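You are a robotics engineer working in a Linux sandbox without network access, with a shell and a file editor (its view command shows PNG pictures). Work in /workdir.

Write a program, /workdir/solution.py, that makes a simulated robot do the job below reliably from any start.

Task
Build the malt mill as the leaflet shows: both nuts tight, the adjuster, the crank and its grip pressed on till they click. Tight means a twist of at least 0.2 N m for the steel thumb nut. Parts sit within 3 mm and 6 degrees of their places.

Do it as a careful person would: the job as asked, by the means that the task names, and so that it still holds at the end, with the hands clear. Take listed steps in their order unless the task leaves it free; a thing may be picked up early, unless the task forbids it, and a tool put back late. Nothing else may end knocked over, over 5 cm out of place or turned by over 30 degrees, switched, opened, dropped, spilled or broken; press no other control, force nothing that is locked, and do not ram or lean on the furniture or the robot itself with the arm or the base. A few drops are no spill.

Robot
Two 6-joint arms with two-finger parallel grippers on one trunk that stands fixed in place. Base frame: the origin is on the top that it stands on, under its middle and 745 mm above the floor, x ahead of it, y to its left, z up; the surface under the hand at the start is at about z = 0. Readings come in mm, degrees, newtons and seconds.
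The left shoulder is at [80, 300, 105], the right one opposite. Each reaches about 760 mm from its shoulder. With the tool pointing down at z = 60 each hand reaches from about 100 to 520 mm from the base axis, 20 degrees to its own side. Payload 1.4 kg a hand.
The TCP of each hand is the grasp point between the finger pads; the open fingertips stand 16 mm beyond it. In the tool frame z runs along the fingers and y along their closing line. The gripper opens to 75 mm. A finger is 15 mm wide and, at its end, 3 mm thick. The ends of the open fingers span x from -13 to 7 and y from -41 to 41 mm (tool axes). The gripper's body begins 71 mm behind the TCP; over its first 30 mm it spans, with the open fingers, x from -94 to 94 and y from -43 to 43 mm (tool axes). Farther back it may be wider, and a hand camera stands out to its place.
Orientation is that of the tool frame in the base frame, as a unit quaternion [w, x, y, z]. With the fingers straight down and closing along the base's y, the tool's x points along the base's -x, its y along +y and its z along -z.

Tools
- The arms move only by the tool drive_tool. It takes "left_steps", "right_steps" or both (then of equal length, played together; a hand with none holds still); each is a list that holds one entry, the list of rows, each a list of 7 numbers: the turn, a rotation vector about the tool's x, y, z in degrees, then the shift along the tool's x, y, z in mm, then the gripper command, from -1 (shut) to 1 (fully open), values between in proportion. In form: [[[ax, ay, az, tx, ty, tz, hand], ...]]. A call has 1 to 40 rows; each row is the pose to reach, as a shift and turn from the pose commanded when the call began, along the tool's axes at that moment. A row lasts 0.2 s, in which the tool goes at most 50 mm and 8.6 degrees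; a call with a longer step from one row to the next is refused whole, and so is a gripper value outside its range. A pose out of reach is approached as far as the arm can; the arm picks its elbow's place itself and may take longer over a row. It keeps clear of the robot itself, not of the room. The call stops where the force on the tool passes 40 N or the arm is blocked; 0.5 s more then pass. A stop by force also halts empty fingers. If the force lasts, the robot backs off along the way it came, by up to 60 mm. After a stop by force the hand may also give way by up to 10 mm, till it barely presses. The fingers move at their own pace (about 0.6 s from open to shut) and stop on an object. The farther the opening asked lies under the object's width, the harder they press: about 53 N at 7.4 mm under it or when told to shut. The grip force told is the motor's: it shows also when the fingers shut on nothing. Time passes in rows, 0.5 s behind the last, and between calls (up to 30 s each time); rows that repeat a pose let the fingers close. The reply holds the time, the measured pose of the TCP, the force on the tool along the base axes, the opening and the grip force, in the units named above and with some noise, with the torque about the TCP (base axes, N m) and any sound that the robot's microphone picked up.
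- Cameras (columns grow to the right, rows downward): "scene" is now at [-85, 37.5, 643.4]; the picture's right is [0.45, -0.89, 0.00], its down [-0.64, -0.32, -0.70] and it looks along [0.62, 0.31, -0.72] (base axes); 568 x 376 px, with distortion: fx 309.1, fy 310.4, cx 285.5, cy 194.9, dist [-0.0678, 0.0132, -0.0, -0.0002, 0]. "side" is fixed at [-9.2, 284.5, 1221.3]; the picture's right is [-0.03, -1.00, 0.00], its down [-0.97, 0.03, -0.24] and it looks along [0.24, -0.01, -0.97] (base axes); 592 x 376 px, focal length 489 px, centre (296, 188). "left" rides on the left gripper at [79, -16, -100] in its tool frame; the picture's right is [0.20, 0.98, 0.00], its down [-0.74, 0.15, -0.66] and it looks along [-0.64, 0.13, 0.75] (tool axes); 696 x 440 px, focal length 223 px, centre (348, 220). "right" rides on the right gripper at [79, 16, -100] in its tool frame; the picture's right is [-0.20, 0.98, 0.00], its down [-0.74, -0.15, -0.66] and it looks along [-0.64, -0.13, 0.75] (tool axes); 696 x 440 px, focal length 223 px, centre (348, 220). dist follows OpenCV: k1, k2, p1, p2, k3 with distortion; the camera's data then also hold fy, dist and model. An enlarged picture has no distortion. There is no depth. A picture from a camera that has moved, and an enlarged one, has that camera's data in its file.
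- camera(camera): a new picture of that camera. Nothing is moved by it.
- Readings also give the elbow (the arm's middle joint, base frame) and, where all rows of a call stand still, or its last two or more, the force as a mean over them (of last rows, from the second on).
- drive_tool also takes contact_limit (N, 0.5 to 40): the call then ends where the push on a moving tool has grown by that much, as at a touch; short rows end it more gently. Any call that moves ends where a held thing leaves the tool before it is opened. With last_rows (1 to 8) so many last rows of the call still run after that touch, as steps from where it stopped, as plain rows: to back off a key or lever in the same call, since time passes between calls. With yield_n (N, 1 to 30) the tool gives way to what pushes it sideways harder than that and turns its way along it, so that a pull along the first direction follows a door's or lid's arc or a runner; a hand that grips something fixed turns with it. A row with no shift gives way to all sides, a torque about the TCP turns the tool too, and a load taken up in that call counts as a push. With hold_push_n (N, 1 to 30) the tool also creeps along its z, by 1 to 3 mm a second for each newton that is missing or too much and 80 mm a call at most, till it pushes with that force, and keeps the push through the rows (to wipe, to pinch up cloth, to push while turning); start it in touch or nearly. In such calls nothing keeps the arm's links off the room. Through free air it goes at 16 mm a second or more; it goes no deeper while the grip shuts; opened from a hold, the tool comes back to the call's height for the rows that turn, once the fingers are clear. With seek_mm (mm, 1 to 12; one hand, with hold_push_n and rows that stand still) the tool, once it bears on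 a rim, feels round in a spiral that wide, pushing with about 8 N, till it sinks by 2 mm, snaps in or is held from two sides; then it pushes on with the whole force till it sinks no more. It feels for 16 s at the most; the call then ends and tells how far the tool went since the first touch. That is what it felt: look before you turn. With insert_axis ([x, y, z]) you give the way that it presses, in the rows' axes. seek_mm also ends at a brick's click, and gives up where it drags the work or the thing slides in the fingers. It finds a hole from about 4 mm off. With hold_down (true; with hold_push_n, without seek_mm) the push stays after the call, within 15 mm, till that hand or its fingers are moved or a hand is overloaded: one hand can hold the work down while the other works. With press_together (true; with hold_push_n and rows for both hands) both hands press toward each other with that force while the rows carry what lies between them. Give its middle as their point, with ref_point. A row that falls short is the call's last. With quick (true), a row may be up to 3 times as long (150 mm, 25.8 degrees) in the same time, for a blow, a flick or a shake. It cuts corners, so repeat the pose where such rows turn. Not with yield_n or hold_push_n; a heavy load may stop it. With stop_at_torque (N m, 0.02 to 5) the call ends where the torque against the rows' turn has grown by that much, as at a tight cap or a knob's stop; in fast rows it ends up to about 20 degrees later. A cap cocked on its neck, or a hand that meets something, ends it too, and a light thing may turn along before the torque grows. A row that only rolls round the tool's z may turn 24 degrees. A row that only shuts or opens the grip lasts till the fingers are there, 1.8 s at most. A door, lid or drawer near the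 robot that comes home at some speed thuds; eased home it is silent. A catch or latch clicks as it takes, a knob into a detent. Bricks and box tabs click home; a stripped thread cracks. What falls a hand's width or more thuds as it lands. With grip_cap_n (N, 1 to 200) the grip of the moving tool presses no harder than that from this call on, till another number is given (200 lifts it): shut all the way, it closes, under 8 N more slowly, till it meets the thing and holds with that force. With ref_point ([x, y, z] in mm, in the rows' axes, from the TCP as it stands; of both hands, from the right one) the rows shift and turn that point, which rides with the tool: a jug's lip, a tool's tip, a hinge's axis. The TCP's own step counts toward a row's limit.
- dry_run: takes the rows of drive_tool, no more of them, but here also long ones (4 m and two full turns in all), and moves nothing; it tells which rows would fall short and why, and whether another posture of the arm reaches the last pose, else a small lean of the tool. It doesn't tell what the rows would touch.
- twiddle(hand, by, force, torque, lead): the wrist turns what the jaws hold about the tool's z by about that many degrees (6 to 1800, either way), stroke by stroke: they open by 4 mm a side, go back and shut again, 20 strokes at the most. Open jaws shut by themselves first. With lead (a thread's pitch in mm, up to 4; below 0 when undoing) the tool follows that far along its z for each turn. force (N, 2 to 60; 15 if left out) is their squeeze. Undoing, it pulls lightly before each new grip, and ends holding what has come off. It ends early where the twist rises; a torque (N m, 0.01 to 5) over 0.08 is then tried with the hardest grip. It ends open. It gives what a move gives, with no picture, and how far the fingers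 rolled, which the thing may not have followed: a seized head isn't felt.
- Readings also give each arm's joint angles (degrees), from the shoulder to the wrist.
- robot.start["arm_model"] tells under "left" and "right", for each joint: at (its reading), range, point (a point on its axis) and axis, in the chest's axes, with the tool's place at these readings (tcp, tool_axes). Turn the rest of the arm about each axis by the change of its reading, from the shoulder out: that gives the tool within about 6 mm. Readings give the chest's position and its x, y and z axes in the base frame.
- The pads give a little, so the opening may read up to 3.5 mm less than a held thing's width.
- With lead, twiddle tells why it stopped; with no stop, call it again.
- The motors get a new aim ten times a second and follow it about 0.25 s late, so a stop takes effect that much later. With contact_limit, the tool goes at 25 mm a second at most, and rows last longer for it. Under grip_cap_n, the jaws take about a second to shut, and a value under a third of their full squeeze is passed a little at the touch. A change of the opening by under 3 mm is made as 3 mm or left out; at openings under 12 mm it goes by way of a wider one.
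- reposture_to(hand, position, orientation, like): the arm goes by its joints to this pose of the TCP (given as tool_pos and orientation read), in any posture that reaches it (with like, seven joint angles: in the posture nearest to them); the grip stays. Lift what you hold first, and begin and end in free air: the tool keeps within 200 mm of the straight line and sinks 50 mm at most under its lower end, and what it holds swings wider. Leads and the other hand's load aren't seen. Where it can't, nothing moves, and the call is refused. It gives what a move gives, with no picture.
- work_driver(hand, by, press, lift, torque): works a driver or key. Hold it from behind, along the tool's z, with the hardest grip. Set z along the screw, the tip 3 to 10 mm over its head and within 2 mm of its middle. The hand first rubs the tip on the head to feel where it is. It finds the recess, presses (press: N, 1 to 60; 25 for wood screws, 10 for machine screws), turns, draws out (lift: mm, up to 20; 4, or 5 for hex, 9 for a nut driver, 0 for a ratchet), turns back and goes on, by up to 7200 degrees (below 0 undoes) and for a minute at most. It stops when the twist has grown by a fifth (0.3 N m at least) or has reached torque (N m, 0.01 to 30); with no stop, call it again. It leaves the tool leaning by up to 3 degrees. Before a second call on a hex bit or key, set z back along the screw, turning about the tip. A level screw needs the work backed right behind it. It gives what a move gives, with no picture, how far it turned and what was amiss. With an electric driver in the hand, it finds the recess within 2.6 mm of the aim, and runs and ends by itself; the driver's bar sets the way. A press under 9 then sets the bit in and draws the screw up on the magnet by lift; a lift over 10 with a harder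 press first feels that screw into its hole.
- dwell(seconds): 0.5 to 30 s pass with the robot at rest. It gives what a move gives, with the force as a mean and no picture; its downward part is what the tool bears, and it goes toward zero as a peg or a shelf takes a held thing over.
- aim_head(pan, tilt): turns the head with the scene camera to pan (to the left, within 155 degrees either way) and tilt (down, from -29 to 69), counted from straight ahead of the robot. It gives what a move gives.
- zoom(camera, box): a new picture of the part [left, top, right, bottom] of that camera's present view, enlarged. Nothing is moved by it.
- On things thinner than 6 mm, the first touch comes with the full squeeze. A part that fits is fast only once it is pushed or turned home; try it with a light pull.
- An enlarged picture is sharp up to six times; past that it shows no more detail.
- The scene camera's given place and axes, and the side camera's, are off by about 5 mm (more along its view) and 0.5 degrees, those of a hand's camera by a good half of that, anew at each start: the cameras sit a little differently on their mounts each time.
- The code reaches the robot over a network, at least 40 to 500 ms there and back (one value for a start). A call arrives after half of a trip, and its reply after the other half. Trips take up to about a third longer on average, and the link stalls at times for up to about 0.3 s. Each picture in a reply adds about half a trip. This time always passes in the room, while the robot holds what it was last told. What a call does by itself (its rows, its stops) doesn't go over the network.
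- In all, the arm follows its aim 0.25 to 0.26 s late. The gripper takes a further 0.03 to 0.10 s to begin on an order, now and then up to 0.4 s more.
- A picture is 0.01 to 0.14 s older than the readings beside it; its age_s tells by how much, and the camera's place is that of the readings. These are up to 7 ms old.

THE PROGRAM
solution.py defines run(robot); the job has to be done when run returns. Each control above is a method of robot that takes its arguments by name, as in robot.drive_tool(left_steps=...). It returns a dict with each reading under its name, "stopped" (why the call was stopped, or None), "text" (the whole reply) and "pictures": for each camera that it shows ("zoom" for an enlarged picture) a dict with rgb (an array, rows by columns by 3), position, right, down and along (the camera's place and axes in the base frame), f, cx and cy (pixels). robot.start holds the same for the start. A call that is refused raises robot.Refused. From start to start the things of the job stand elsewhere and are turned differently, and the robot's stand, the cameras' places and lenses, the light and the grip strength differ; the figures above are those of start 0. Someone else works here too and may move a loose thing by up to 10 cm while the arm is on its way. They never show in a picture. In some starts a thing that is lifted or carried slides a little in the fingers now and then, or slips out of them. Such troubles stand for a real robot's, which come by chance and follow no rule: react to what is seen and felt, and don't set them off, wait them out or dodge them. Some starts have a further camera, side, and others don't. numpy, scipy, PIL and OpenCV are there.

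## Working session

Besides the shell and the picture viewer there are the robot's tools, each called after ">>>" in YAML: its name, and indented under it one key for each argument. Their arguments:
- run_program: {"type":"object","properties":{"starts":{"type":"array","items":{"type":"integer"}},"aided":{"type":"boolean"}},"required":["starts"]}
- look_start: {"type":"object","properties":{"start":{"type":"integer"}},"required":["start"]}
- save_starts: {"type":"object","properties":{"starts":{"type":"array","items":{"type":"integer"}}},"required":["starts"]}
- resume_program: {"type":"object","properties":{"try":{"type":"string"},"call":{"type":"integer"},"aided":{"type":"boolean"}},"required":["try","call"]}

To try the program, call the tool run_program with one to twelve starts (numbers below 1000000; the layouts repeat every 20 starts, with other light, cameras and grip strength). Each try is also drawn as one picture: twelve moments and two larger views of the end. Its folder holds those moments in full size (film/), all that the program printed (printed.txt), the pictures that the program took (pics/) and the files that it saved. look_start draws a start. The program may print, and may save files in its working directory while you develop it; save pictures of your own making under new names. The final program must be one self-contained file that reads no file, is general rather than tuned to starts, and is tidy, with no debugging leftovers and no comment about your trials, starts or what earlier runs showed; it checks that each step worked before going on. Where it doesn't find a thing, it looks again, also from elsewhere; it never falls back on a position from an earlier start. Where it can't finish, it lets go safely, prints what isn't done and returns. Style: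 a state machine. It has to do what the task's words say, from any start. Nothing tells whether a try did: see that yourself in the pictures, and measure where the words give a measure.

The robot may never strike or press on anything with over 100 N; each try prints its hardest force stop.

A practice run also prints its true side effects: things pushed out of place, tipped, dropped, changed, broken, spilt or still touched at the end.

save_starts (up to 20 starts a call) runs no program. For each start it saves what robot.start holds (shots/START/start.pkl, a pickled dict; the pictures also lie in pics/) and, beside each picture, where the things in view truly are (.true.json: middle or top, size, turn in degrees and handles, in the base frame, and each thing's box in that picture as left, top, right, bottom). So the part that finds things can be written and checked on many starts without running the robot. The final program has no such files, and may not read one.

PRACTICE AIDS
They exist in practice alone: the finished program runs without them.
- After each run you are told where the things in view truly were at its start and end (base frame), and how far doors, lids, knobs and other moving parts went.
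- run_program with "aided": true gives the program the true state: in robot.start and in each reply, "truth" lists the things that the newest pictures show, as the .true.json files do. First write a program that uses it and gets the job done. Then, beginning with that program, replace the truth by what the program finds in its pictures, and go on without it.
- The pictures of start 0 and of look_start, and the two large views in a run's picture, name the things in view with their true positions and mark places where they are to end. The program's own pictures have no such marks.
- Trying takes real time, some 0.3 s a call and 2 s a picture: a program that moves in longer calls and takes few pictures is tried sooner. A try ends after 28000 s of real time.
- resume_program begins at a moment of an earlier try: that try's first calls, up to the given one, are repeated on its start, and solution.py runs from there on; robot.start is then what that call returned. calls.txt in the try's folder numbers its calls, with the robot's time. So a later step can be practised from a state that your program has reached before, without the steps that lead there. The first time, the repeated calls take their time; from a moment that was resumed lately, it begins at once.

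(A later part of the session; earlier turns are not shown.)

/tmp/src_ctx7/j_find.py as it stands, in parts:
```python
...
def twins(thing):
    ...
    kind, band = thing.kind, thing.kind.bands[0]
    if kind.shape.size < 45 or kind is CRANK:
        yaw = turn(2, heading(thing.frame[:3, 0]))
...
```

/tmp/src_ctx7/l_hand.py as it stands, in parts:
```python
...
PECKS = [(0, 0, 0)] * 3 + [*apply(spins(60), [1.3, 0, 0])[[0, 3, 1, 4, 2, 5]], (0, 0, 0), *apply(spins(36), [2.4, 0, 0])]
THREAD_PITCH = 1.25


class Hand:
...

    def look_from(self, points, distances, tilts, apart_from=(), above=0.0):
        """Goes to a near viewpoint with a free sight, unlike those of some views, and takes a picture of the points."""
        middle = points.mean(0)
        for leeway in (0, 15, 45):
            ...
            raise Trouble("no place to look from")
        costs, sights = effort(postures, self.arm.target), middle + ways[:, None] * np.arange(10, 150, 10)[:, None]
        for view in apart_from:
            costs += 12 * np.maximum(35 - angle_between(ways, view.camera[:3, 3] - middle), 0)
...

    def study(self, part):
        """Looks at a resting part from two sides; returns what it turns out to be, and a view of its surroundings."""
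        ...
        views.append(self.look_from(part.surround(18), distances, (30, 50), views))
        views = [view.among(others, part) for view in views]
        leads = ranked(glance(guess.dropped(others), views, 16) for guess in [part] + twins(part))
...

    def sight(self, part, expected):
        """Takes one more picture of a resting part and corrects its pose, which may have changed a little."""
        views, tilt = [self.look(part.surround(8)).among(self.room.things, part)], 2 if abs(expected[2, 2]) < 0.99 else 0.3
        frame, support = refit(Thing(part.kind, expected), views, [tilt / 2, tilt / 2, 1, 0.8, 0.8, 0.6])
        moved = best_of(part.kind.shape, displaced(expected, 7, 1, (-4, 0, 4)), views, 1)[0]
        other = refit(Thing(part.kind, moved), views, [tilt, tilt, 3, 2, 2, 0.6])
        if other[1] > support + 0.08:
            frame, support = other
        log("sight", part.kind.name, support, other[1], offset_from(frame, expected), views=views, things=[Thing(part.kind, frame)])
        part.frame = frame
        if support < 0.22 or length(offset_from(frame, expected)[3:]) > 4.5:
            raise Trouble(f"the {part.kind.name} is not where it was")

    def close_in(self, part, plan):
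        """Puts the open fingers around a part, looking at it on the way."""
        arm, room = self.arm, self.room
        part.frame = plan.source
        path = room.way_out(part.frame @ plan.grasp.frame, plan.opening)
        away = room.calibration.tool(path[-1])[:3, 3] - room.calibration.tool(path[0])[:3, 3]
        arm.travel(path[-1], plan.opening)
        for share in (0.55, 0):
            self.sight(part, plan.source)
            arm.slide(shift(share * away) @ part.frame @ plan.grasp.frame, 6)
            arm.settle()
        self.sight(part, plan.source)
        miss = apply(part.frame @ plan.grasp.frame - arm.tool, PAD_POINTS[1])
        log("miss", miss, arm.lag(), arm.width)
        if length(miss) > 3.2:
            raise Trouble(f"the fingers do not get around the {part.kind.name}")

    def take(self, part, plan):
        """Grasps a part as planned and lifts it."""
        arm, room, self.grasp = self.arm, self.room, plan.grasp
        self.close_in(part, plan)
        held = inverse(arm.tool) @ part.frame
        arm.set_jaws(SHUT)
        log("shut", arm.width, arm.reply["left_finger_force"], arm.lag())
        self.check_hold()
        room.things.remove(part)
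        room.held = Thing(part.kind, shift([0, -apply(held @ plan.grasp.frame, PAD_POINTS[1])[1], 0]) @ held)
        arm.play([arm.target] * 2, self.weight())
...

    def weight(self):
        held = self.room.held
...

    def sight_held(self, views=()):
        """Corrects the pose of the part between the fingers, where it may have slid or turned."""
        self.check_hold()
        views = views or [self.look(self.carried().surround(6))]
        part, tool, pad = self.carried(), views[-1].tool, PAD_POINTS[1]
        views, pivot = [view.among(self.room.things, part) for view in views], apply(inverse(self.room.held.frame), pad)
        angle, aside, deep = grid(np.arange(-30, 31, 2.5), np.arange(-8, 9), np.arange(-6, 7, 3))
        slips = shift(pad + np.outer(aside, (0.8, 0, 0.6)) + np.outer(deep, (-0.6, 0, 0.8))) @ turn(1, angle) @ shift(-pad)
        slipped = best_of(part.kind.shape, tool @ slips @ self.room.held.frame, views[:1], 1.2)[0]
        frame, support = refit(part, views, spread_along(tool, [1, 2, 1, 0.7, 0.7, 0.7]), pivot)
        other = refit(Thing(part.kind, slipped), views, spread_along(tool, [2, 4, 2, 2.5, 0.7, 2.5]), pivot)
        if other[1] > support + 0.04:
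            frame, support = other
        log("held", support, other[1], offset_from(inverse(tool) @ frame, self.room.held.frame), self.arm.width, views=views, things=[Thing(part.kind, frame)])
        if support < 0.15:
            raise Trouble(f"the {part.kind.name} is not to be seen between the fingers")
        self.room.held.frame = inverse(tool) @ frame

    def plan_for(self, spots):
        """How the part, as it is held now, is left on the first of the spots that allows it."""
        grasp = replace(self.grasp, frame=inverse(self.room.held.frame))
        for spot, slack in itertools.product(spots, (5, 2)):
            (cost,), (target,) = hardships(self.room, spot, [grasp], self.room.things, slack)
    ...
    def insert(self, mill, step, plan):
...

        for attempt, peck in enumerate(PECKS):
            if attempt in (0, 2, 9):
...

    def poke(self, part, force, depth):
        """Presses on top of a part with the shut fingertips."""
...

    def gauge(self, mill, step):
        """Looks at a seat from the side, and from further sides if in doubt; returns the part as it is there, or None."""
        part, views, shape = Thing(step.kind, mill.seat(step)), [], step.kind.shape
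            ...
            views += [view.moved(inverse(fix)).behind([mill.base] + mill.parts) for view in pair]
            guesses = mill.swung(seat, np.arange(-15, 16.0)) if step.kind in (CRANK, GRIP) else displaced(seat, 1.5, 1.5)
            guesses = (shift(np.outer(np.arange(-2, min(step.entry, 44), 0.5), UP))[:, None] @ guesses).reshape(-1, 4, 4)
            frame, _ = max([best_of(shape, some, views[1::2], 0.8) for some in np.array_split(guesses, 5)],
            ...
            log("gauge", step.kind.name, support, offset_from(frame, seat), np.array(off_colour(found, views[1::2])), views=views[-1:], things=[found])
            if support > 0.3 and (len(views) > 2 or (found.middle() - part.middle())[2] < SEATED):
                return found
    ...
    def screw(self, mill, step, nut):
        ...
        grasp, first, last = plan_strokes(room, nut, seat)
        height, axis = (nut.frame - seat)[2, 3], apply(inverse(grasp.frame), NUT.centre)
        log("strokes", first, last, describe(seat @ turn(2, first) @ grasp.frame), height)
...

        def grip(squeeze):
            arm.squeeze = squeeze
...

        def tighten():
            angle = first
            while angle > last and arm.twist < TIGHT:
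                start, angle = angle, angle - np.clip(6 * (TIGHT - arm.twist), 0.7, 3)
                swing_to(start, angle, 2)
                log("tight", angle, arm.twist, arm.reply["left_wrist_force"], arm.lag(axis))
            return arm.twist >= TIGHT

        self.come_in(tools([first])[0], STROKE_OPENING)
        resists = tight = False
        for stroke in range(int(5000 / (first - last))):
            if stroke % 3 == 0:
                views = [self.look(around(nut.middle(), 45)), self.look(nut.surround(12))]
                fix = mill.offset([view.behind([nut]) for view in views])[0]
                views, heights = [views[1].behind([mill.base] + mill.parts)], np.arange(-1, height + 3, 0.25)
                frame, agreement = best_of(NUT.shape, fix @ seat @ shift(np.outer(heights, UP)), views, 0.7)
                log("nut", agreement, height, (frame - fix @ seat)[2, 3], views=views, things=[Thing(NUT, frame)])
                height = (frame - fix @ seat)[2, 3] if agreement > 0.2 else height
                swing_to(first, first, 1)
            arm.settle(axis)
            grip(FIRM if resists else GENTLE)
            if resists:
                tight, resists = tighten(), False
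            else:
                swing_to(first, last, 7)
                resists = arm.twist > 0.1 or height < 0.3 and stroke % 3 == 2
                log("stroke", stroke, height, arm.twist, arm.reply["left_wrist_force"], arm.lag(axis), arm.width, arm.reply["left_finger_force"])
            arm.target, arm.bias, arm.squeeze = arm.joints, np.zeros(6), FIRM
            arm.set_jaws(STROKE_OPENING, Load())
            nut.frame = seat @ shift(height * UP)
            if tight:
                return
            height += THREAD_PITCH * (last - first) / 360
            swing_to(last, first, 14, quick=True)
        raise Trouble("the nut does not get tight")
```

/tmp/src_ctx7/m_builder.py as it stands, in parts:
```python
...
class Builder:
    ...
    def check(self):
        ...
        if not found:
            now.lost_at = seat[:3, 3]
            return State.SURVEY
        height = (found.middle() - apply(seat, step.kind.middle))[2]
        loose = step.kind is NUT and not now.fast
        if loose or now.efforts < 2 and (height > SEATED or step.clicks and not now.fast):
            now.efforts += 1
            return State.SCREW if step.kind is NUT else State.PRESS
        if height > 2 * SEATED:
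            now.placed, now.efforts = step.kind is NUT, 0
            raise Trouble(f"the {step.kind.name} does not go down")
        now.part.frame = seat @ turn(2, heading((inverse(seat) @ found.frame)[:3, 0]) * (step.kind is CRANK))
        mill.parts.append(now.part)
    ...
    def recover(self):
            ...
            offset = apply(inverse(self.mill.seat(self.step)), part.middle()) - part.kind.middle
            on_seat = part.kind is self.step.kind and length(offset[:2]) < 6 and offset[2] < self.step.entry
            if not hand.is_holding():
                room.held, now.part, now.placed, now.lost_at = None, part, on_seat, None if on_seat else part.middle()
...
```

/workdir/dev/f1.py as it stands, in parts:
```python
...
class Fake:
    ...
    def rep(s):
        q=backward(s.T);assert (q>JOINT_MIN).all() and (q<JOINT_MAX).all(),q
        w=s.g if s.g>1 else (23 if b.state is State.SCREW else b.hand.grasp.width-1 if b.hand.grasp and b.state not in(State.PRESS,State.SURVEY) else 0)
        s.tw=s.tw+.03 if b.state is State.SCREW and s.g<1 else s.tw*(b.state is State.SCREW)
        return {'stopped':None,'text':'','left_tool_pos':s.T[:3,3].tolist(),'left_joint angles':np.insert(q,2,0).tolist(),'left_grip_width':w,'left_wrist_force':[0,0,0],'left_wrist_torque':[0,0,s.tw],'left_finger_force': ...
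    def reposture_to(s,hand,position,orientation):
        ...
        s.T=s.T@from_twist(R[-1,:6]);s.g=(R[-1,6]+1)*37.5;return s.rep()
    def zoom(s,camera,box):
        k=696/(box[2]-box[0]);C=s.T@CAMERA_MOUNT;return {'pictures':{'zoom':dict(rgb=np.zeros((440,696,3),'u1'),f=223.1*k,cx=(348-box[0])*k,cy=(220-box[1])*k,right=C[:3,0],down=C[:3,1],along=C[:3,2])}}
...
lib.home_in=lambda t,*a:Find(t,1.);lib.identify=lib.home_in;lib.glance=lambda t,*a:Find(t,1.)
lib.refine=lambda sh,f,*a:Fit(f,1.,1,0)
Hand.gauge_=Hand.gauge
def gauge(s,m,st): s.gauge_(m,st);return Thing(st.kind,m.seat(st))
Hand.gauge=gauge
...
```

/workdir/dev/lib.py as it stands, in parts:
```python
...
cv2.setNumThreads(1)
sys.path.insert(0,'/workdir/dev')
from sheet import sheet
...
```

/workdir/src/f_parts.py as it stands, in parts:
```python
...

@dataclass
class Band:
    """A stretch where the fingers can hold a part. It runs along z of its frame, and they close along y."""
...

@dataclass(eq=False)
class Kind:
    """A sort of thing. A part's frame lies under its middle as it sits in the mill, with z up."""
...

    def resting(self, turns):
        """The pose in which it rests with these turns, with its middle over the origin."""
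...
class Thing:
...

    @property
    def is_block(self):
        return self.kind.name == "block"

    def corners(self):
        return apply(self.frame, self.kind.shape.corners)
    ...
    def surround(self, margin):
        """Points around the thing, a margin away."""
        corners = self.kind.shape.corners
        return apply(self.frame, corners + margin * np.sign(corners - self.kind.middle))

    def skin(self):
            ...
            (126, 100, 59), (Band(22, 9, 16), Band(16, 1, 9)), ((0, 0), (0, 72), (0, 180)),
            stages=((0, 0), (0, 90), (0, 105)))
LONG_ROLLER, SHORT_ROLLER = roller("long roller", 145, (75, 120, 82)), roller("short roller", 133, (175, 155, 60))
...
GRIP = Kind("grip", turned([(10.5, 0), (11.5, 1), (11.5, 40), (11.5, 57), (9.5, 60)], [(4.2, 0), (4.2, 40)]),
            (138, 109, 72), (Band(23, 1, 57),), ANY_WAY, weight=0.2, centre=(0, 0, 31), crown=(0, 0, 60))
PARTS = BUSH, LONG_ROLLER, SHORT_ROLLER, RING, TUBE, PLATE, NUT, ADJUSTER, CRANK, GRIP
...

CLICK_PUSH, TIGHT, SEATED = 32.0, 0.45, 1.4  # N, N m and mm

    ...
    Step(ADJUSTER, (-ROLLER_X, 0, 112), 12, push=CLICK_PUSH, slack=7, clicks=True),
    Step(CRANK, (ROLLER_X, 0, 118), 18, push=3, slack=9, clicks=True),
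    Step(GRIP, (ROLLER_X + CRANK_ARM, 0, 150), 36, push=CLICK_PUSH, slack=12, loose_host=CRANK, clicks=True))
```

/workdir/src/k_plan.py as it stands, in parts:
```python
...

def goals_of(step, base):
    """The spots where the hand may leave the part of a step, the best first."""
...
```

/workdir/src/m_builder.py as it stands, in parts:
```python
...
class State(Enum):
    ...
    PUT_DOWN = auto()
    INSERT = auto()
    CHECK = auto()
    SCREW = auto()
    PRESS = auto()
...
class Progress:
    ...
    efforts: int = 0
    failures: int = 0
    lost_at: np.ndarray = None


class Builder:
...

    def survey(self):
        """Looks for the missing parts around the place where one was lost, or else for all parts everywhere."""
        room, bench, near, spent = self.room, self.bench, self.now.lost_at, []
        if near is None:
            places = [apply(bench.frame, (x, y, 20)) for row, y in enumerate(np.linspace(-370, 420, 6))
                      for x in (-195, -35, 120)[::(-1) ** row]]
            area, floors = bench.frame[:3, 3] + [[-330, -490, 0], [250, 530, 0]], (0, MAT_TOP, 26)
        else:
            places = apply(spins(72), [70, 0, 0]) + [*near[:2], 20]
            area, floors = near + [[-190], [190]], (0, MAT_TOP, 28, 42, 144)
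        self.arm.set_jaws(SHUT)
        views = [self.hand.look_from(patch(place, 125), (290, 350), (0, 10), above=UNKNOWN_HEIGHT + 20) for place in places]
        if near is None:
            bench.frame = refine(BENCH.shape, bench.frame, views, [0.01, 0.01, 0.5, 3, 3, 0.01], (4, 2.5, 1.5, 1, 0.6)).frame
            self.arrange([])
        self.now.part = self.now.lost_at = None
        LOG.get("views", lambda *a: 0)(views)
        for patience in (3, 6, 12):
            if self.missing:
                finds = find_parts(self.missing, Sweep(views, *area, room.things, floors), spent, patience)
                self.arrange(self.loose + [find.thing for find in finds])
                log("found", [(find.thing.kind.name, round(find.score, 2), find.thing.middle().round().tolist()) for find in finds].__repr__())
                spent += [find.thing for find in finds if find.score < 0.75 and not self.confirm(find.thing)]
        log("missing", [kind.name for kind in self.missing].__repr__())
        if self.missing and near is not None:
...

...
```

```bash
cd /workdir; cat > /tmp/e2.py <<'EOF'
import sys;sys.path.insert(0,'/workdir/dev')
from ed import *
# ---- parts
sub('f_parts.py','''        """Points around the thing, a margin away."""
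        corners = self.kind.shape.corners
        return apply(self.frame, corners + margin * np.sign(corners - self.kind.middle))
''','''        """Points around the thing, a margin away, and within it."""
        out = self.kind.shape.corners - self.kind.middle
        return apply(self.frame, self.kind.middle + np.r_[out + margin * np.sign(out), out / 2])
''')
sub('f_parts.py','stages=((0, 0), (0, 90), (0, 105)))','stages=((0, 0), (0, 90), (0, 105)), crown=(10, 0, 16))')
sub('f_parts.py','CLICK_PUSH, TIGHT, SEATED = 32.0, 0.45, 1.4  # N, N m and mm','''CLICK_PUSH, SEATED = 32.0, 1.4
TIGHT, AMPLY_TIGHT = 0.23, 0.29  # N m''')
sub('f_parts.py','push=3, slack=9, clicks=True','push=3, slack=7, clicks=True')
sub('f_parts.py','push=CLICK_PUSH, slack=12, loose_host','push=CLICK_PUSH, slack=7, loose_host')
sub('f_parts.py','''(138, 109, 72), (Band(23, 1, 57),), ANY_WAY, weight=0.2, centre=(0, 0, 31), crown=(0, 0, 60))''','''(138, 109, 72), (Band(23, 1, 57),), ANY_WAY, weight=0.2, centre=(0, 0, 31))''')
# ---- plan
sub('k_plan.py','''def goals_of(step, base):''','''def plan_hold(room, part, push):
    """How a part is best held where it is, to press on it."""
    spot, grasps = Spot(alike(part), 5, push), grasps_of(part.kind)
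    costs, frames = hardships(room, spot, grasps, room.without(part), 5)
    best = np.argmin(costs + [grasp.flaw for grasp in grasps])
    if not np.isfinite(costs[best]):
        raise Trouble(f"no way to hold the {part.kind.name}")
    return Plan(costs[best], grasps[best], grasps[best].width + 10, frames[best], frames[best], spot)


def goals_of(step, base):''')
# ---- hand
between('l_hand.py','PECKS = ','THREAD_PITCH','''# Where a part that catches is tried next: along and across the camera's line of sight.
PECKS = (0, 0), (0, 0), (0, 0), (1.3, 0), (-1.3, 0), (0, 1.3), (0, -1.3), (2.6, 0), (-2.6, 0), (0, 0), (4, 0), (-4, 0)
''')
sub('l_hand.py','''    def look_from(self, points, distances, tilts, apart_from=(), above=0.0):
        """Goes to a near viewpoint with a free sight, unlike those of some views, and takes a picture of the points."""
''','''    def look_from(self, points, distances, tilts, apart_from=(), above=0.0, along=(0, 0, 0)):
        """Goes to a near viewpoint with a free sight and takes a picture of the points.

        It is best unlike those of some views, and along a direction; the hand stays above a height.
        """
''')
sub('l_hand.py','''        costs, sights = effort(postures, self.arm.target), middle + ways[:, None] * np.arange(10, 150, 10)[:, None]
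''','''        costs = effort(postures, self.arm.target) - 900 * np.abs(ways @ along)
        sights = middle + ways[:, None] * np.arange(10, 150, 10)[:, None]
''')
between('l_hand.py','    def study(self, part):','        views = [view.among(others, part) for view in views]','''    def study(self, part, above):
        """Looks at a resting part from two sides; returns what it turns out to be, and a view of its surroundings."""
        distances = np.add((120, 170), 0.9 * above or part.kind.shape.size / 3)
        points, others = part.surround(18), self.room.without(part)
        views = [self.look_from(points, distances, (0, 25), above=above)]
        wide = self.look(part.surround(60))
        blind_hole = part.frame[:3, 2] * [1, 1, 0] * (part.kind in (GRIP, ADJUSTER))
        views.append(self.look_from(points, distances, (30, 50), views, above, blind_hole))
''')
between('l_hand.py','    def sight(self, part, expected):','    def weight(self):','''    def sight(self, part, expected):
        """Takes one more picture of a resting part and corrects its pose, which may have changed a little."""
        views = [self.look(part.surround(8)).among(self.room.things, part)]
        if views[0].shows(part.skin()).mean() < 0.35:
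            return
        tilt = 2 if abs(expected[2, 2]) < 0.99 else 0.3
        frame, support = refit(Thing(part.kind, expected), views, [tilt / 2, tilt / 2, 1, 0.8, 0.8, 0.6])
        moved = best_of(part.kind.shape, displaced(expected, 7, 1, (-4, 0, 4)), views, 1)[0]
        other = refit(Thing(part.kind, moved), views, [tilt, tilt, 3, 2, 2, 0.6])
        if other[1] > support + 0.08:
            frame, support = other
        log("sight", part.kind.name, support, other[1], offset_from(frame, expected), views=views, things=[Thing(part.kind, frame)])
        part.frame = frame
        if support < 0.22 or length(offset_from(frame, expected)[3:]) > 4.5:
            raise Trouble(f"the {part.kind.name} is not where it was")

    def close_in(self, part, plan):
        """Puts the open fingers around a part, looking at it on the way."""
        arm, room = self.arm, self.room
        part.frame = plan.source
        path = room.way_out(part.frame @ plan.grasp.frame, plan.opening)
        away = room.calibration.tool(path[-1])[:3, 3] - room.calibration.tool(path[0])[:3, 3]
        arm.travel(path[-1], plan.opening)
        self.sight(part, plan.source)
        for share in (0.55, 0, 0):
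            arm.slide(shift(share * away) @ part.frame @ plan.grasp.frame, 6)
            arm.settle()
            self.sight(part, plan.source)
            miss = length(apply(part.frame @ plan.grasp.frame - arm.tool, PAD_POINTS[1]))
            if miss < 2:
                break
        log("miss", miss, arm.lag(), arm.width)
        if miss > (3.2 if part.kind.is_small else 5):
            raise Trouble(f"the fingers do not get around the {part.kind.name}")

    def clasp(self, part, plan):
        """Grasps a part as planned."""
        arm, room, self.grasp = self.arm, self.room, plan.grasp
        self.close_in(part, plan)
        held = inverse(arm.tool) @ part.frame
        arm.set_jaws(SHUT)
        log("shut", arm.width, arm.reply["left_finger_force"], arm.lag())
        self.check_hold()
        room.things.remove(part)
        room.held = Thing(part.kind, shift([0, -apply(held @ plan.grasp.frame, PAD_POINTS[1])[1], 0]) @ held)

    def take(self, part, plan):
        """Grasps a part as planned and lifts it."""
        arm = self.arm
        self.clasp(part, plan)
        arm.play([arm.target] * 2, self.weight())
        if plan.rise > LIFT:
            arm.slide(shift(plan.rise * UP) @ arm.tool, 6)
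        self.back_off()
        log("lifted", arm.lag(), arm.reply["left_wrist_force"])
        self.sight_held()

''')
between('l_hand.py','''    def sight_held(self, views=()):''','''        if support < 0.15:''','''    def sight_held(self, views=()):
        """Corrects the pose of the part between the fingers, where it may have slid or turned.

        A picture tells little of a slide along its line of sight, so that takes more evidence.
        """
        self.check_hold()
        views = views or [self.look(self.carried().surround(6))]
        part, tool, held, pad = self.carried(), views[-1].tool, self.room.held.frame, PAD_POINTS[1]
        views, pivot = [view.among(self.room.things, part) for view in views], apply(inverse(held), pad)
        frame, support = refit(part, views, spread_along(tool, [1, 2, 1, 0.7, 0.7, 0.7]), pivot)
        supports = [support]  # dev
        for depths in ([0], np.arange(-6, 7, 3)):
            angle, aside, deep = grid(np.arange(-30, 31, 2.5), np.arange(-8, 9), depths)
            slips = shift(pad + np.outer(aside, ASIDE) + np.outer(deep, DEEP)) @ turn(1, angle) @ shift(-pad)
            slipped = Thing(part.kind, best_of(part.kind.shape, tool @ slips @ held, views[:1], 1.2)[0])
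            other, merit = refit(slipped, views, spread_along(tool, [2, 4, 2, 2.5, 0.7, 2.5]), pivot)
            supports.append(merit)  # dev
            merit -= 0.04 + 0.02 * abs(apply(other - part.frame, part.kind.middle) @ tool[:3, :3] @ DEEP)
            if merit > support:
                frame, support = other, merit
        log("held", "%.2f/%.2f/%.2f" % tuple(supports), offset_from(inverse(tool) @ frame, held), self.arm.width, views=views, things=[Thing(part.kind, frame)])
''')
sub('l_hand.py','THREAD_PITCH = 1.25\n','''ASIDE, DEEP = np.array([[0.8, 0, 0.6], [-0.6, 0, 0.8]])  # across and along that line, between the fingers
THREAD_PITCH = 1.25
''')
between('l_hand.py','''        for attempt, peck in enumerate(PECKS):''','''    def poke(self''','''        for attempt, (along, across) in enumerate(PECKS):
            if attempt in (0, 2, 9):
                fix, sway = self.line_up(mill, step)
            peck = apply(turn(2, heading(arm.tool[:3, :3] @ DEEP)), [along, across, 0])
            for _ in range(3):
                off = go(height + 2, height + 2, height + 0.5, height - 1)
                trim[:2] += 0.7 * off[:2]
                if length(off[:2]) < 0.7:
                    break
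            aim, idle, behind, floor = height - 1, arm.push, off[2], step.slack - 8
            while aim > floor and length(off[:2]) < 4 and off[2] - behind < (5.5 if arm.push < idle + 3.5 else 2.5):
                below = [mouth for mouth in (step.entry, *step.catches, floor + 5) if mouth < aim + 5]
                last, aim = aim, max(aim - np.clip(aim - max(below, default=0) - 2, 5, 15), floor)
                off = go(*np.linspace(last, aim, 5)[1:])
            engaged = 0.75 * min((step.entry, *step.catches))
            if aim + off[2] < max(step.slack, engaged * (attempt > 1)) and length(off[:2]) < 5:
                return
            height = step.entry + 4
            if length(off[:2]) < 4 and attempt + 1 < len(PECKS):
                height = min(aim + off[2] + 4, height)
            go(*np.linspace(aim, height, int((height - aim) / 4) + 3)[1:])
        raise Trouble(f"the {step.kind.name} does not go in")

    def press(self, force, point, depth):
        """Presses down at a point of the tool, harder and harder till it clicks or slips, and lets up again."""
        arm, clicks = self.arm, self.arm.clicks
        arm.target = arm.joints
        for push in np.linspace(0, force, int(force / 5) + 2)[1:]:
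            arm.play([arm.target] * 3, Load(push * UP, point))
            log("press", push, arm.lag(point), arm.reply["left_wrist_force"], arm.clicks)
            if arm.clicks > clicks or max(-arm.lag(point)[2] - depth + 3, length(arm.lag(point)[:2])) > 7 + 0.2 * push:
                break
        arm.target = arm.joints
        arm.play([arm.target] * 4, self.weight())

    def straighten(self, mill, step):
        """Swings the crank by its held grip till it points along the mill."""
        arm, across = self.arm, mill.base.frame[:3, 1]
        for _ in range(4):
            sway = self.line_up(mill, step)[1] @ across
            if abs(sway) < 1:
                break
            arm.slide(shift(-sway * across) @ self.room.calibration.tool(arm.target), 2)

''')
sub('l_hand.py','''    def gauge(self, mill, step):
''','''    def gauge(self, mill, step, least_support):
''')
sub('l_hand.py','''            guesses = mill.swung(seat, np.arange(-15, 16.0)) if step.kind in (CRANK, GRIP) else displaced(seat, 1.5, 1.5)
''','''            guesses = displaced(seat, 1.5, 1.5)
            if step.kind in (CRANK, GRIP):
                guesses = mill.swung(seat, np.arange(-25, 26.0))
''')
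sub('l_hand.py','''            if support > 0.3 and (len''','''            if support > least_support and (len''')
between('l_hand.py','''        def grip(squeeze):''',None,'''        def tighten():
            """Makes a slow stroke, and returns the highest twist that has lasted."""
            angle, twists, peak = first, [0.0, 0.0], 0.0
            while angle > last and peak < AMPLY_TIGHT:
                start, angle = angle, max(angle - (3.5 if twists[-1] > 0.08 else 7), last)
                swing_to(start, angle, 2)
                twists.append(arm.twist)
                peak = max(peak, np.mean(twists[-3:]))
            log("tight", peak, " ".join("%.2f" % twist for twist in twists[2:]))
            swing_to(angle, max(angle - 35, last), 3)
            return peak

        self.come_in(tools([first])[0], STROKE_OPENING)
        resists, peaks = False, [0.0, 0.0]
        for stroke in range(int(4000 / (first - last))):
            if stroke % 3 == 0:
                views = [self.look(around(nut.middle(), 45)), self.look(nut.surround(12))]
                fix = mill.offset([view.behind([nut]) for view in views])[0]
                views, heights = [views[1].behind([mill.base] + mill.parts)], np.arange(-1, height + 3, 0.25)
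                frame, agreement = best_of(NUT.shape, fix @ seat @ shift(np.outer(heights, UP)), views, 0.7)
                log("nut", agreement, height, (frame - fix @ seat)[2, 3], views=views, things=[Thing(NUT, frame)])
                height = (frame - fix @ seat)[2, 3] if agreement > 0.2 else height
                swing_to(first, first, 1)
            arm.settle(axis)
            arm.set_jaws(SHUT)
            if abs(arm.width - grasp.width + 1) > 4:
                raise Trouble("the fingers do not hold the nut")
            arm.play([arm.target] * 2, Load(step.push * UP, axis))
            if resists:
                peaks.append(tighten())
            else:
                swing_to(first, last, 7)
            log("stroke", stroke, height, arm.twist, arm.reply["left_wrist_force"], arm.lag(axis), arm.width, arm.reply["left_finger_force"])
            height = max(height + THREAD_PITCH * (last - first) / 360, 0)
            resists, nut.frame = arm.twist > 0.15 or height < 0.2, seat @ shift(height * UP)
            arm.target, arm.bias = arm.joints, np.zeros(6)
            arm.set_jaws(STROKE_OPENING, Load())
            if peaks[-1] >= AMPLY_TIGHT or min(peaks[-2:]) >= TIGHT:
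                return
            swing_to(last, first, 14, quick=True)
        raise Trouble("the nut does not get tight")
''')
sub('l_hand.py','''        height, axis = (nut.frame - seat)[2, 3], apply''','''        height, axis = max((nut.frame - seat)[2, 3], 0), apply''')
sub('f_parts.py','''    def resting(self, turns):''','''    @property
    def is_small(self):
        return self.shape.size < 45

    def resting(self, turns):''')
sub('j_find.py','if kind.shape.size < 45 or kind is CRANK:','if kind.is_small or kind is CRANK:')
# ---- builder
sub('m_builder.py','''    failures: int = 0
''','''    failures: int = 0
    surveys: int = 0
''')
between('m_builder.py','    def survey(self):','    def rise_of(','''    def survey(self):
        """Looks for the missing parts, around the place where one was lost or else everywhere."""
        room, bench, now, near, spent = self.room, self.bench, self.now, self.now.lost_at, []
        if near is None:
            places = np.array([apply(bench.frame, (x, y, 20)) for row, y in enumerate(np.linspace(-370, 420, 6))
                               for x in (-195, -35, 120)[::(-1) ** row]])
            places += room.random.normal(0, [20, 20, 0]) * bool(now.surveys)
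            area, floors = bench.frame[:3, 3] + [[-330, -490, 0], [250, 530, 0]], (0, MAT_TOP, 26)
        else:
            places = apply(spins(72), [70, 0, 0]) + [*near[:2], 20]
            area, floors = near + [[-190], [190]], (0, MAT_TOP, 28, 42, 144)
        self.arm.set_jaws(SHUT)
        views = [self.hand.look_from(patch(place, 125), (290, 350), (0, 10), above=UNKNOWN_HEIGHT + 20) for place in places]
        if near is None:
            bench.frame = refine(BENCH.shape, bench.frame, views, [0.01, 0.01, 0.5, 3, 3, 0.01], (4, 2.5, 1.5, 1, 0.6)).frame
            now.surveys += 1
            self.arrange(self.loose if self.missing and now.surveys % 4 else [])
        now.part = now.lost_at = None
        LOG.get("views", lambda *a: 0)(views)
        for patience in (3, 6, 12):
            if self.missing:
                finds = find_parts(self.missing, Sweep(views, *area, room.things, floors), spent, patience)
                self.arrange(self.loose + [find.thing for find in finds])
                log("found", [(find.thing.kind.name, round(find.score, 2), find.thing.middle().round().tolist()) for find in finds].__repr__())
                doubtful = [find.thing for find in finds if find.score < 0.75 or not find.thing.kind.is_small]
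                spent += [part for part in doubtful if not self.confirm(part, UNKNOWN_HEIGHT)]
        log("missing", [kind.name for kind in self.missing].__repr__())
        urgent = self.step.kind in self.missing or self.missing and not self.done
        if urgent and (near is not None or now.surveys % 3):
            return State.SURVEY
        if all(part.kind is not self.step.kind for part in self.loose):
            raise Trouble(f"no {self.step.kind.name} is to be found")
        return State.INSPECT

    def confirm(self, part, above=0.0):
        """Corrects a part and those near it by a close look, or forgets it; says if it is there."""
        find, wide = self.hand.study(part, above)
        kind, there = find.thing.kind, find.score > 0.55
        if there:
            part.frame = find.thing.frame
            rivals = [other for other in self.loose if other.kind is kind and kind is not part.kind]
            for rival in rivals:
                rival.kind = part.kind
            if rivals or kind in self.missing:
                part.kind = kind
        for other in self.loose:
            views = [wide.among(self.room.things, other)]
            if other is not part and other.is_near(part, 45) and views[0].shows(other.skin()).mean() > 0.8:
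                find = home_in(other, views, self.room.without(other))
                log("near", other.kind.name, find.score, offset_from(find.thing.frame, other.frame))
                other.frame = find.thing.frame if find.score > 0.6 else other.frame
        self.arrange([other for other in self.loose if there or other is not part])
        return there

    def inspect(self):
        """Picks a part for the present step and takes a close look at it."""
        now, parts = self.now, [part for part in self.loose if part.kind is self.step.kind]
        if now.part not in self.loose:
            if not parts:
                return State.SURVEY
            now.part = max(parts, key=lambda part: part.frame[2, 2])
        kind = now.part.kind
        if not self.confirm(now.part):
            now.lost_at = now.part.middle()
            raise Trouble(f"the {kind.name} is gone from its place")
        if now.part.kind is not kind:
            now.part = None
            raise Trouble(f"this is not the {kind.name}")
        return State.GRASP

    def grasp(self):
        """Takes the part for the mill, or for the mat if it must be grasped anew or only lies in the way."""
        now, part, room = self.now, self.now.part, self.room
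        goals = goals_of(self.step, self.mill.base) if part.kind is self.step.kind else []
        plans = (plan_move(room, self.bench, part, spot, self.rise_of(part))
                 for spot in goals or [anywhere(room, self.bench, part)])
        now.plan = next(filter(None, plans), None)
        if not now.plan:
            others = [other for other in self.loose if other.is_near(part, 40) or other.kind is part.kind]
            now.part = room.random.choice([other for other in others if other is not part] or [part])
            raise Trouble(f"no way to grasp the {part.kind.name}")
        log("PLAN", self.done, part.kind.name, now.plan.cost, now.plan.grasp.width, now.plan.opening, describe(now.plan.source @ now.plan.grasp.frame), describe(now.plan.target @ now.plan.grasp.frame), now.plan.spot in goals, now.plan.spot.leans)
        self.hand.take(part, now.plan)
        return State.INSERT if now.plan.spot in goals else State.PUT_DOWN

''')
sub('k_plan.py','''@dataclass
class Spot:''','''@dataclass(eq=False)
class Spot:''')
between('m_builder.py','    def insert(self):','    def recover(self):','''    def insert(self):
        now, step, clicks = self.now, self.step, self.arm.clicks
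        now.plan = self.hand.bring(now.plan, step.entry + 4 - step.drop)
        self.hand.insert(self.mill, step, now.plan)
        now.placed, now.efforts, now.fast = True, 0, step.clicks and self.arm.clicks > clicks
        return State.SEAT

    def seat(self):
        """Presses the held part home and lets go of it."""
        now, step, hand, clicks = self.now, self.step, self.hand, self.arm.clicks
        if not now.fast:
            hand.press(step.push, self.room.held.frame[:3, 3], step.slack)
            now.fast = step.clicks and self.arm.clicks > clicks
        if step.kind is GRIP:
            hand.straighten(self.mill, step)
        now.part = hand.release(now.plan.opening)
        hand.back_off()
        return State.CHECK

    def check(self):
        """Looks whether the part sits in its place, and goes on to the next step only if it does."""
        now, step, mill = self.now, self.step, self.mill
        found = self.hand.gauge(mill, step, 0.22 if now.fast or step.kind is GRIP else 0.3)
        seat = mill.seat(step)
        self.arrange([part for part in self.loose if part is not now.part] + [found] * bool(found))
        now.part, now.placed = found, bool(found)
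        if not found:
            now.fast, now.lost_at = False, seat[:3, 3]
            return State.SURVEY
        _, aside, height = apply(inverse(seat), found.middle()) - step.kind.middle
        now.fast &= height < 2 * SEATED
        unfastened = (step.clicks or step.kind is NUT) and not now.fast
        askew = step.kind is GRIP and abs(aside) > 2.5
        if step.kind is NUT and unfastened and now.efforts < 3:
            return State.SCREW
        if now.efforts < 2 and (unfastened or askew or height > SEATED and not now.fast):
            return State.PRESS
        if height > (1 if unfastened else 2) * SEATED:
            now.placed, now.efforts = step.kind is NUT, 0
            raise Trouble(f"the {step.kind.name} does not go down")
        now.part.frame = seat @ turn(2, heading((inverse(seat) @ found.frame)[:3, 0]) * (step.kind is CRANK))
        mill.parts.append(now.part)
        log("DONE", self.done, step.kind.name, height, self.arm.reply["time_s"])
        self.done, self.now, self.room.dislike = self.done + 1, Progress(), np.zeros((3, 3))
        return State.INSPECT if self.done < len(LEAFLET) else State.PARK

    def screw(self):
        self.hand.screw(self.mill, self.step, self.now.part)
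        self.now.fast = True
        self.hand.back_off()
        return State.CHECK

    def press(self):
        """Presses once more on a part that is not home: with the fingertips, or, as the grip sways, holding it."""
        now, step, clicks = self.now, self.step, self.arm.clicks
        now.efforts += 1
        if step.kind is GRIP:
            now.plan = plan_hold(self.room, now.part, step.push)
            self.hand.clasp(now.part, now.plan)
            return State.SEAT
        self.hand.poke(now.part, CLICK_PUSH if step.clicks else 15, (now.part.frame - self.mill.seat(step))[2, 3])
        now.fast |= step.clicks and self.arm.clicks > clicks
        return State.CHECK

''')
sub('m_builder.py','''    INSERT = auto()
''','''    INSERT = auto()
    SEAT = auto()
''')
sub('m_builder.py','''        arm.squeeze, arm.load, room.dislike = FIRM, hand.weight(), room.random.normal(0, 2, (3, 3))''','''        arm.load, room.dislike = hand.weight(), room.random.normal(0, 2, (3, 3))''')
EOF
python /tmp/e2.py; sed -n '/def check(self)/,/def screw/p' src/m_builder.py | head -5; grep -n "FIRM\|GENTLE\|squeeze\|goal_of" src/*
```

```text
    def check(self):
        """Looks whether the part sits in its place, and goes on to the next step only if it does."""
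        now, step, mill = self.now, self.step, self.mill
        found = self.hand.gauge(mill, step, 0.22 if now.fast or step.kind is GRIP else 0.3)
        seat = mill.seat(step)
```

```bash
cd /workdir; cat > /tmp/e3.py <<'EOF'
import sys;sys.path.insert(0,'/workdir/dev')
from ed import *
between('m_builder.py','''            now.fast, now.lost_at = False, seat[:3, 3]''','''            raise Trouble(f"the {step.kind.name} does not go down")''','''            now.lost_at = seat[:3, 3]
            return State.SURVEY
        _, aside, height = apply(inverse(seat), found.middle()) - step.kind.middle
        unfastened = (step.clicks or step.kind is NUT) and not now.fast
        amiss = height > (2 if now.fast else 1) * SEATED or step.kind is GRIP and abs(aside) > 2.5
        if unfastened and step.kind is NUT or now.efforts < 2 and (unfastened or amiss):
            now.efforts += 1
            return State.SCREW if step.kind is NUT else State.PRESS
        if height > (1 if unfastened else 2) * SEATED:
            now.placed, now.efforts = now.fast, 0
''')
sub('m_builder.py','''        now.efforts += 1
        if step.kind is GRIP:''','''        if step.kind is GRIP:''')
sub('m_builder.py','''            on_seat = part.kind is self.step.kind and length(offset[:2]) < 6 and offset[2] < self.step.entry
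''','''            on_seat = now.placed or part.kind is self.step.kind and length(offset[:2]) < 6 and offset[2] < self.step.entry
''')
EOF
python /tmp/e3.py; cd dev; sed -i 's/lib.refine=lambda sh,f,\*a:Fit(f,1.,1,0)/lib.refine=lambda sh,f,*a:Fit(f,1.,1)/; s/def gauge(s,m,st): s.gauge_(m,st)/def gauge(s,m,st,l): s.gauge_(m,st,l)/; s/if s.g>1 else (23/if s.g>1 else (23/' f1.py; sed -i "s/b.state not in(State.PRESS,State.SURVEY)/(b.state not in(State.PRESS,State.SURVEY) or b.state is State.PRESS and b.done==15)/; s/    def zoom(s,camera,box):/    def dwell(s,seconds): return s.rep()\n    def zoom(s,camera,box):/; s/'left_tool_pos':s.T\[:3,3\].tolist(),/'left_tool_pos':s.T[:3,3].tolist(),'left_orientation':np.roll(Rotation.from_matrix(s.T[:3,:3]).as_quat(),1),/" f1.py; (export OMP_NUM_THREADS=1; timeout 560 python f1.py 5 > /tmp/f5.txt 2>&1 & timeout 560 python t13.py 100 103 109 113 > /tmp/t13a.txt 2>&1; wait); tail -c 2500 /tmp/f5.txt; echo; cat /tmp/t13a.txt; grep -A8 TROUBLE /tmp/log.txt | head -40
```

```text
0 INSPECT 3/0 | 0 GRASP 10/1 | 0 INSERT 23/4 | 0 REGAIN 42/1 | 0 INSPECT 49/0 | 0 GRASP 57/1 | 0 INSERT 70/5 | 0 SEAT 86/0 | 0 CHECK 97/0 | 1 INSPECT 101/0 | 1 GRASP 110/1 | 1 INSERT 122/5 | 1 SEAT 138/1 | 1 CHECK 149/0 | 2 INSPECT 152/0 | 2 GRASP 160/0 | 2 INSERT 172/7 | 2 SEAT 193/1 | 2 CHECK 204/0 | 3 INSPECT 208/0 | 3 GRASP 216/0 | 3 PUT_DOWN 229/16 | 3 INSPECT 246/1 | 3 GRASP 253/0 | 3 INSERT 268/10 | 3 SEAT 293/3 | 3 CHECK 304/0 | 4 INSPECT 307/0 | 4 GRASP 317/1 | 4 INSERT 330/4 | 4 REGAIN 345/1 | 4 INSPECT 353/0 | 4 GRASP 360/1 | 4 INSERT 372/6 | 4 SEAT 393/0 | 4 CHECK 403/0 | 5 INSPECT 410/0 | 5 GRASP 418/1 | 5 INSERT 431/6 | 5 SEAT 451/0 | 5 CHECK 462/0 | 6 INSPECT 468/0 | 6 GRASP 477/1 | 6 INSERT 491/26 | 6 SEAT 522/0 | 6 CHECK 532/0 | 7 INSPECT 538/0 |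 7 GRASP 547/0 | 7 INSERT 561/24 | 7 SEAT 592/0 | 7 CHECK 602/0 | 8 INSPECT 608/0 | 8 GRASP 616/0 | 8 INSERT 631/4 | 8 SEAT 653/0 | 8 CHECK 663/0 | 9 INSPECT 671/0 | 9 GRASP 680/1 | 9 INSERT 694/5 | 9 SEAT 716/0 | 9 CHECK 727/0 | 10 INSPECT 732/0 | 10 GRASP 740/1 | 10 INSERT 753/6 | 10 SEAT 772/0 | 10 CHECK 783/0 | 11 INSPECT 785/0 | 11 GRASP 792/1 | 11 INSERT 805/8 | 11 SEAT 821/0 | 11 CHECK 830/0 | 11 SCREW 832/0 | 11 CHECK 880/4 | 12 INSPECT 882/0 | 12 GRASP 891/1 | 12 INSERT 903/7 | 12 SEAT 918/0 | 12 CHECK 927/0 | 12 SCREW 929/0 | 12 CHECK 974/4 | 13 INSPECT 976/0 | 13 GRASP 983/1 | 13 INSERT 995/5 | 13 SEAT 1011/0 | 13 CHECK 1028/0 | 13 PRESS 1030/0 | 13 CHECK 1049/1 | 13 PRESS 1051/0 | 13 CHECK 1071/1 | 14 INSPECT 1073/0 | 14 GRASP 1082/1 | 14 PUT_DOWN 1094/21 | 14 INSPECT 1112/5 | 14 GRASP 1118/1 | 14 PUT_DOWN 1131/20 | 14 INSPECT 1146/1 | 14 GRASP 1152/1 | 14 INSERT 1164/2 | 14 SEAT 1184/1 | 14 CHECK 1193/0 | 14 PRESS 1196/0 | 14 CHECK 1216/1 | 14 PRESS 1218/0 | 14 CHECK 1238/1 | 15 INSPECT 1240/0 | 15 GRASP 1247/1 | 15 INSERT 1258/6 | 15 SEAT 1281/0 | 15 CHECK 1298/0 | 15 PRESS 1303/0 | 15 SEAT 1315/3 | 15 CHECK 1333/0 | 15 PRESS 1338/0 | 15 SEAT 1346/3 | 15 CHECK 1364/0 | 16 PARK 1370/0 | The mill is built.
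16 DONE 1377/0 | 
100 || 33s, short 0.67, long  0.63, || 42s, grip 0.62 
103 || 36s, long  0.68 
109 || 38s, end p 0.59, long  0.57, || 48s, ring 1.00 
113 || 36s 
```

```bash
cd /workdir/runs; for d in 026_* 028_*; do echo $d $(ls -l --time-style=+%H:%M:%S $d/states | awk 'NR>1{print $6}' | sort | sed -n '1p;$p') $(grep -o 'cpu=[0-9]*' $d/log.txt | cut -d= -f2 | paste -sd+ | bc); done; du -sh /workdir/runs; df -h /workdir | tail -1
```

```text
026_start100 05:15:50 06:01:41
026_start103 05:15:55 06:46:35
026_start109 05:15:57 06:42:58
026_start113 05:15:55 06:46:46
028_start207 07:12:01 07:12:51
028_start210 07:12:01 07:12:57
028_start211 07:12:25 07:13:24
028_start214 07:12:18 07:13:09
028_start215 07:12:07 07:13:02
028_start216 07:12:14 07:13:05
028_start219 07:12:02 07:12:57
4.7G	/workdir/runs
/dev/vda        252G  6.3G   75G   8% /
bash: bc: command not found
bash: bc: command not found
bash: bc: command not found
bash: bc: command not found
bash: bc: command not found
bash: bc: command not found
bash: bc: command not found
bash: bc: command not found
bash: bc: command not found
bash: bc: command not found
bash: bc: command not found
```

```bash
cd /workdir/runs; for d in 026_*; do echo $d $(grep -o 'cpu=[0-9]*' $d/log.txt | cut -d= -f2 | awk '{s+=$1} END {print s}') $(tail -1 $d/log.txt); done; grep ^STATE 026_start103/log.txt | awk '{split($4,a,"="); k=prev; s[k]+=a[2]; prev=$2} END {for(k in s) print k, s[k]}'
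```

```text
026_start100 768 STATE DONE t=2382 cpu=0 @1090
026_start103 456 STATE DONE t=2895 cpu=0 @1545
026_start109 352 STATE DONE t=3169 cpu=0 @1474
026_start113 511 STATE DONE t=3583 cpu=0 @1677
 3
GRASP 272
PUT_DOWN 1
RECOVER 0
REGAIN 10
INSPECT 38
SCREW 18
PARK 0
CHECK 23
INSERT 16
SURVEY 71
PRESS 4
```

```bash
cd /workdir/dev; export OMP_NUM_THREADS=1; cat > /tmp/mem.py <<'EOF'
import sys,resource,runpy
sys.path.insert(0,'/workdir/dev');sys.argv=sys.argv[1:];runpy.run_path(sys.argv[0],run_name='__main__');print('RSS',resource.getrusage(0).ru_maxrss/1024)
EOF
(python /tmp/mem.py t13.py 200 201 > /tmp/t13b.txt 2>&1 & python /tmp/mem.py f1.py 7 > /tmp/f7.txt 2>&1; wait); cat /tmp/t13b.txt; tail -c 200 /tmp/f7.txt; free -m
```

```text
200 || 34s, short 0.61, grip 0.57 
201 || 30s, grip 0.66 
RSS 370.0
3/1 | 15 CHECK 1300/0 | 15 PRESS 1307/0 | 15 SEAT 1315/3 | 15 CHECK 1333/0 | 15 PRESS 1339/0 | 15 SEAT 1348/3 | 15 CHECK 1366/0 | 16 PARK 1372/0 | The mill is built.
16 DONE 1379/0 | RSS 336.63671875
               total        used        free      shared  buff/cache   available
Mem:            3984         354        3557          13         313        3629
Swap:              0           0           0
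```

```bash
cd /workdir; ./go 16; cat solution.py
```

```text
import sys;sys.path.insert(0,'/workdir/dev')
import h
def run(robot): h.run(robot,until=16,state=None)
```

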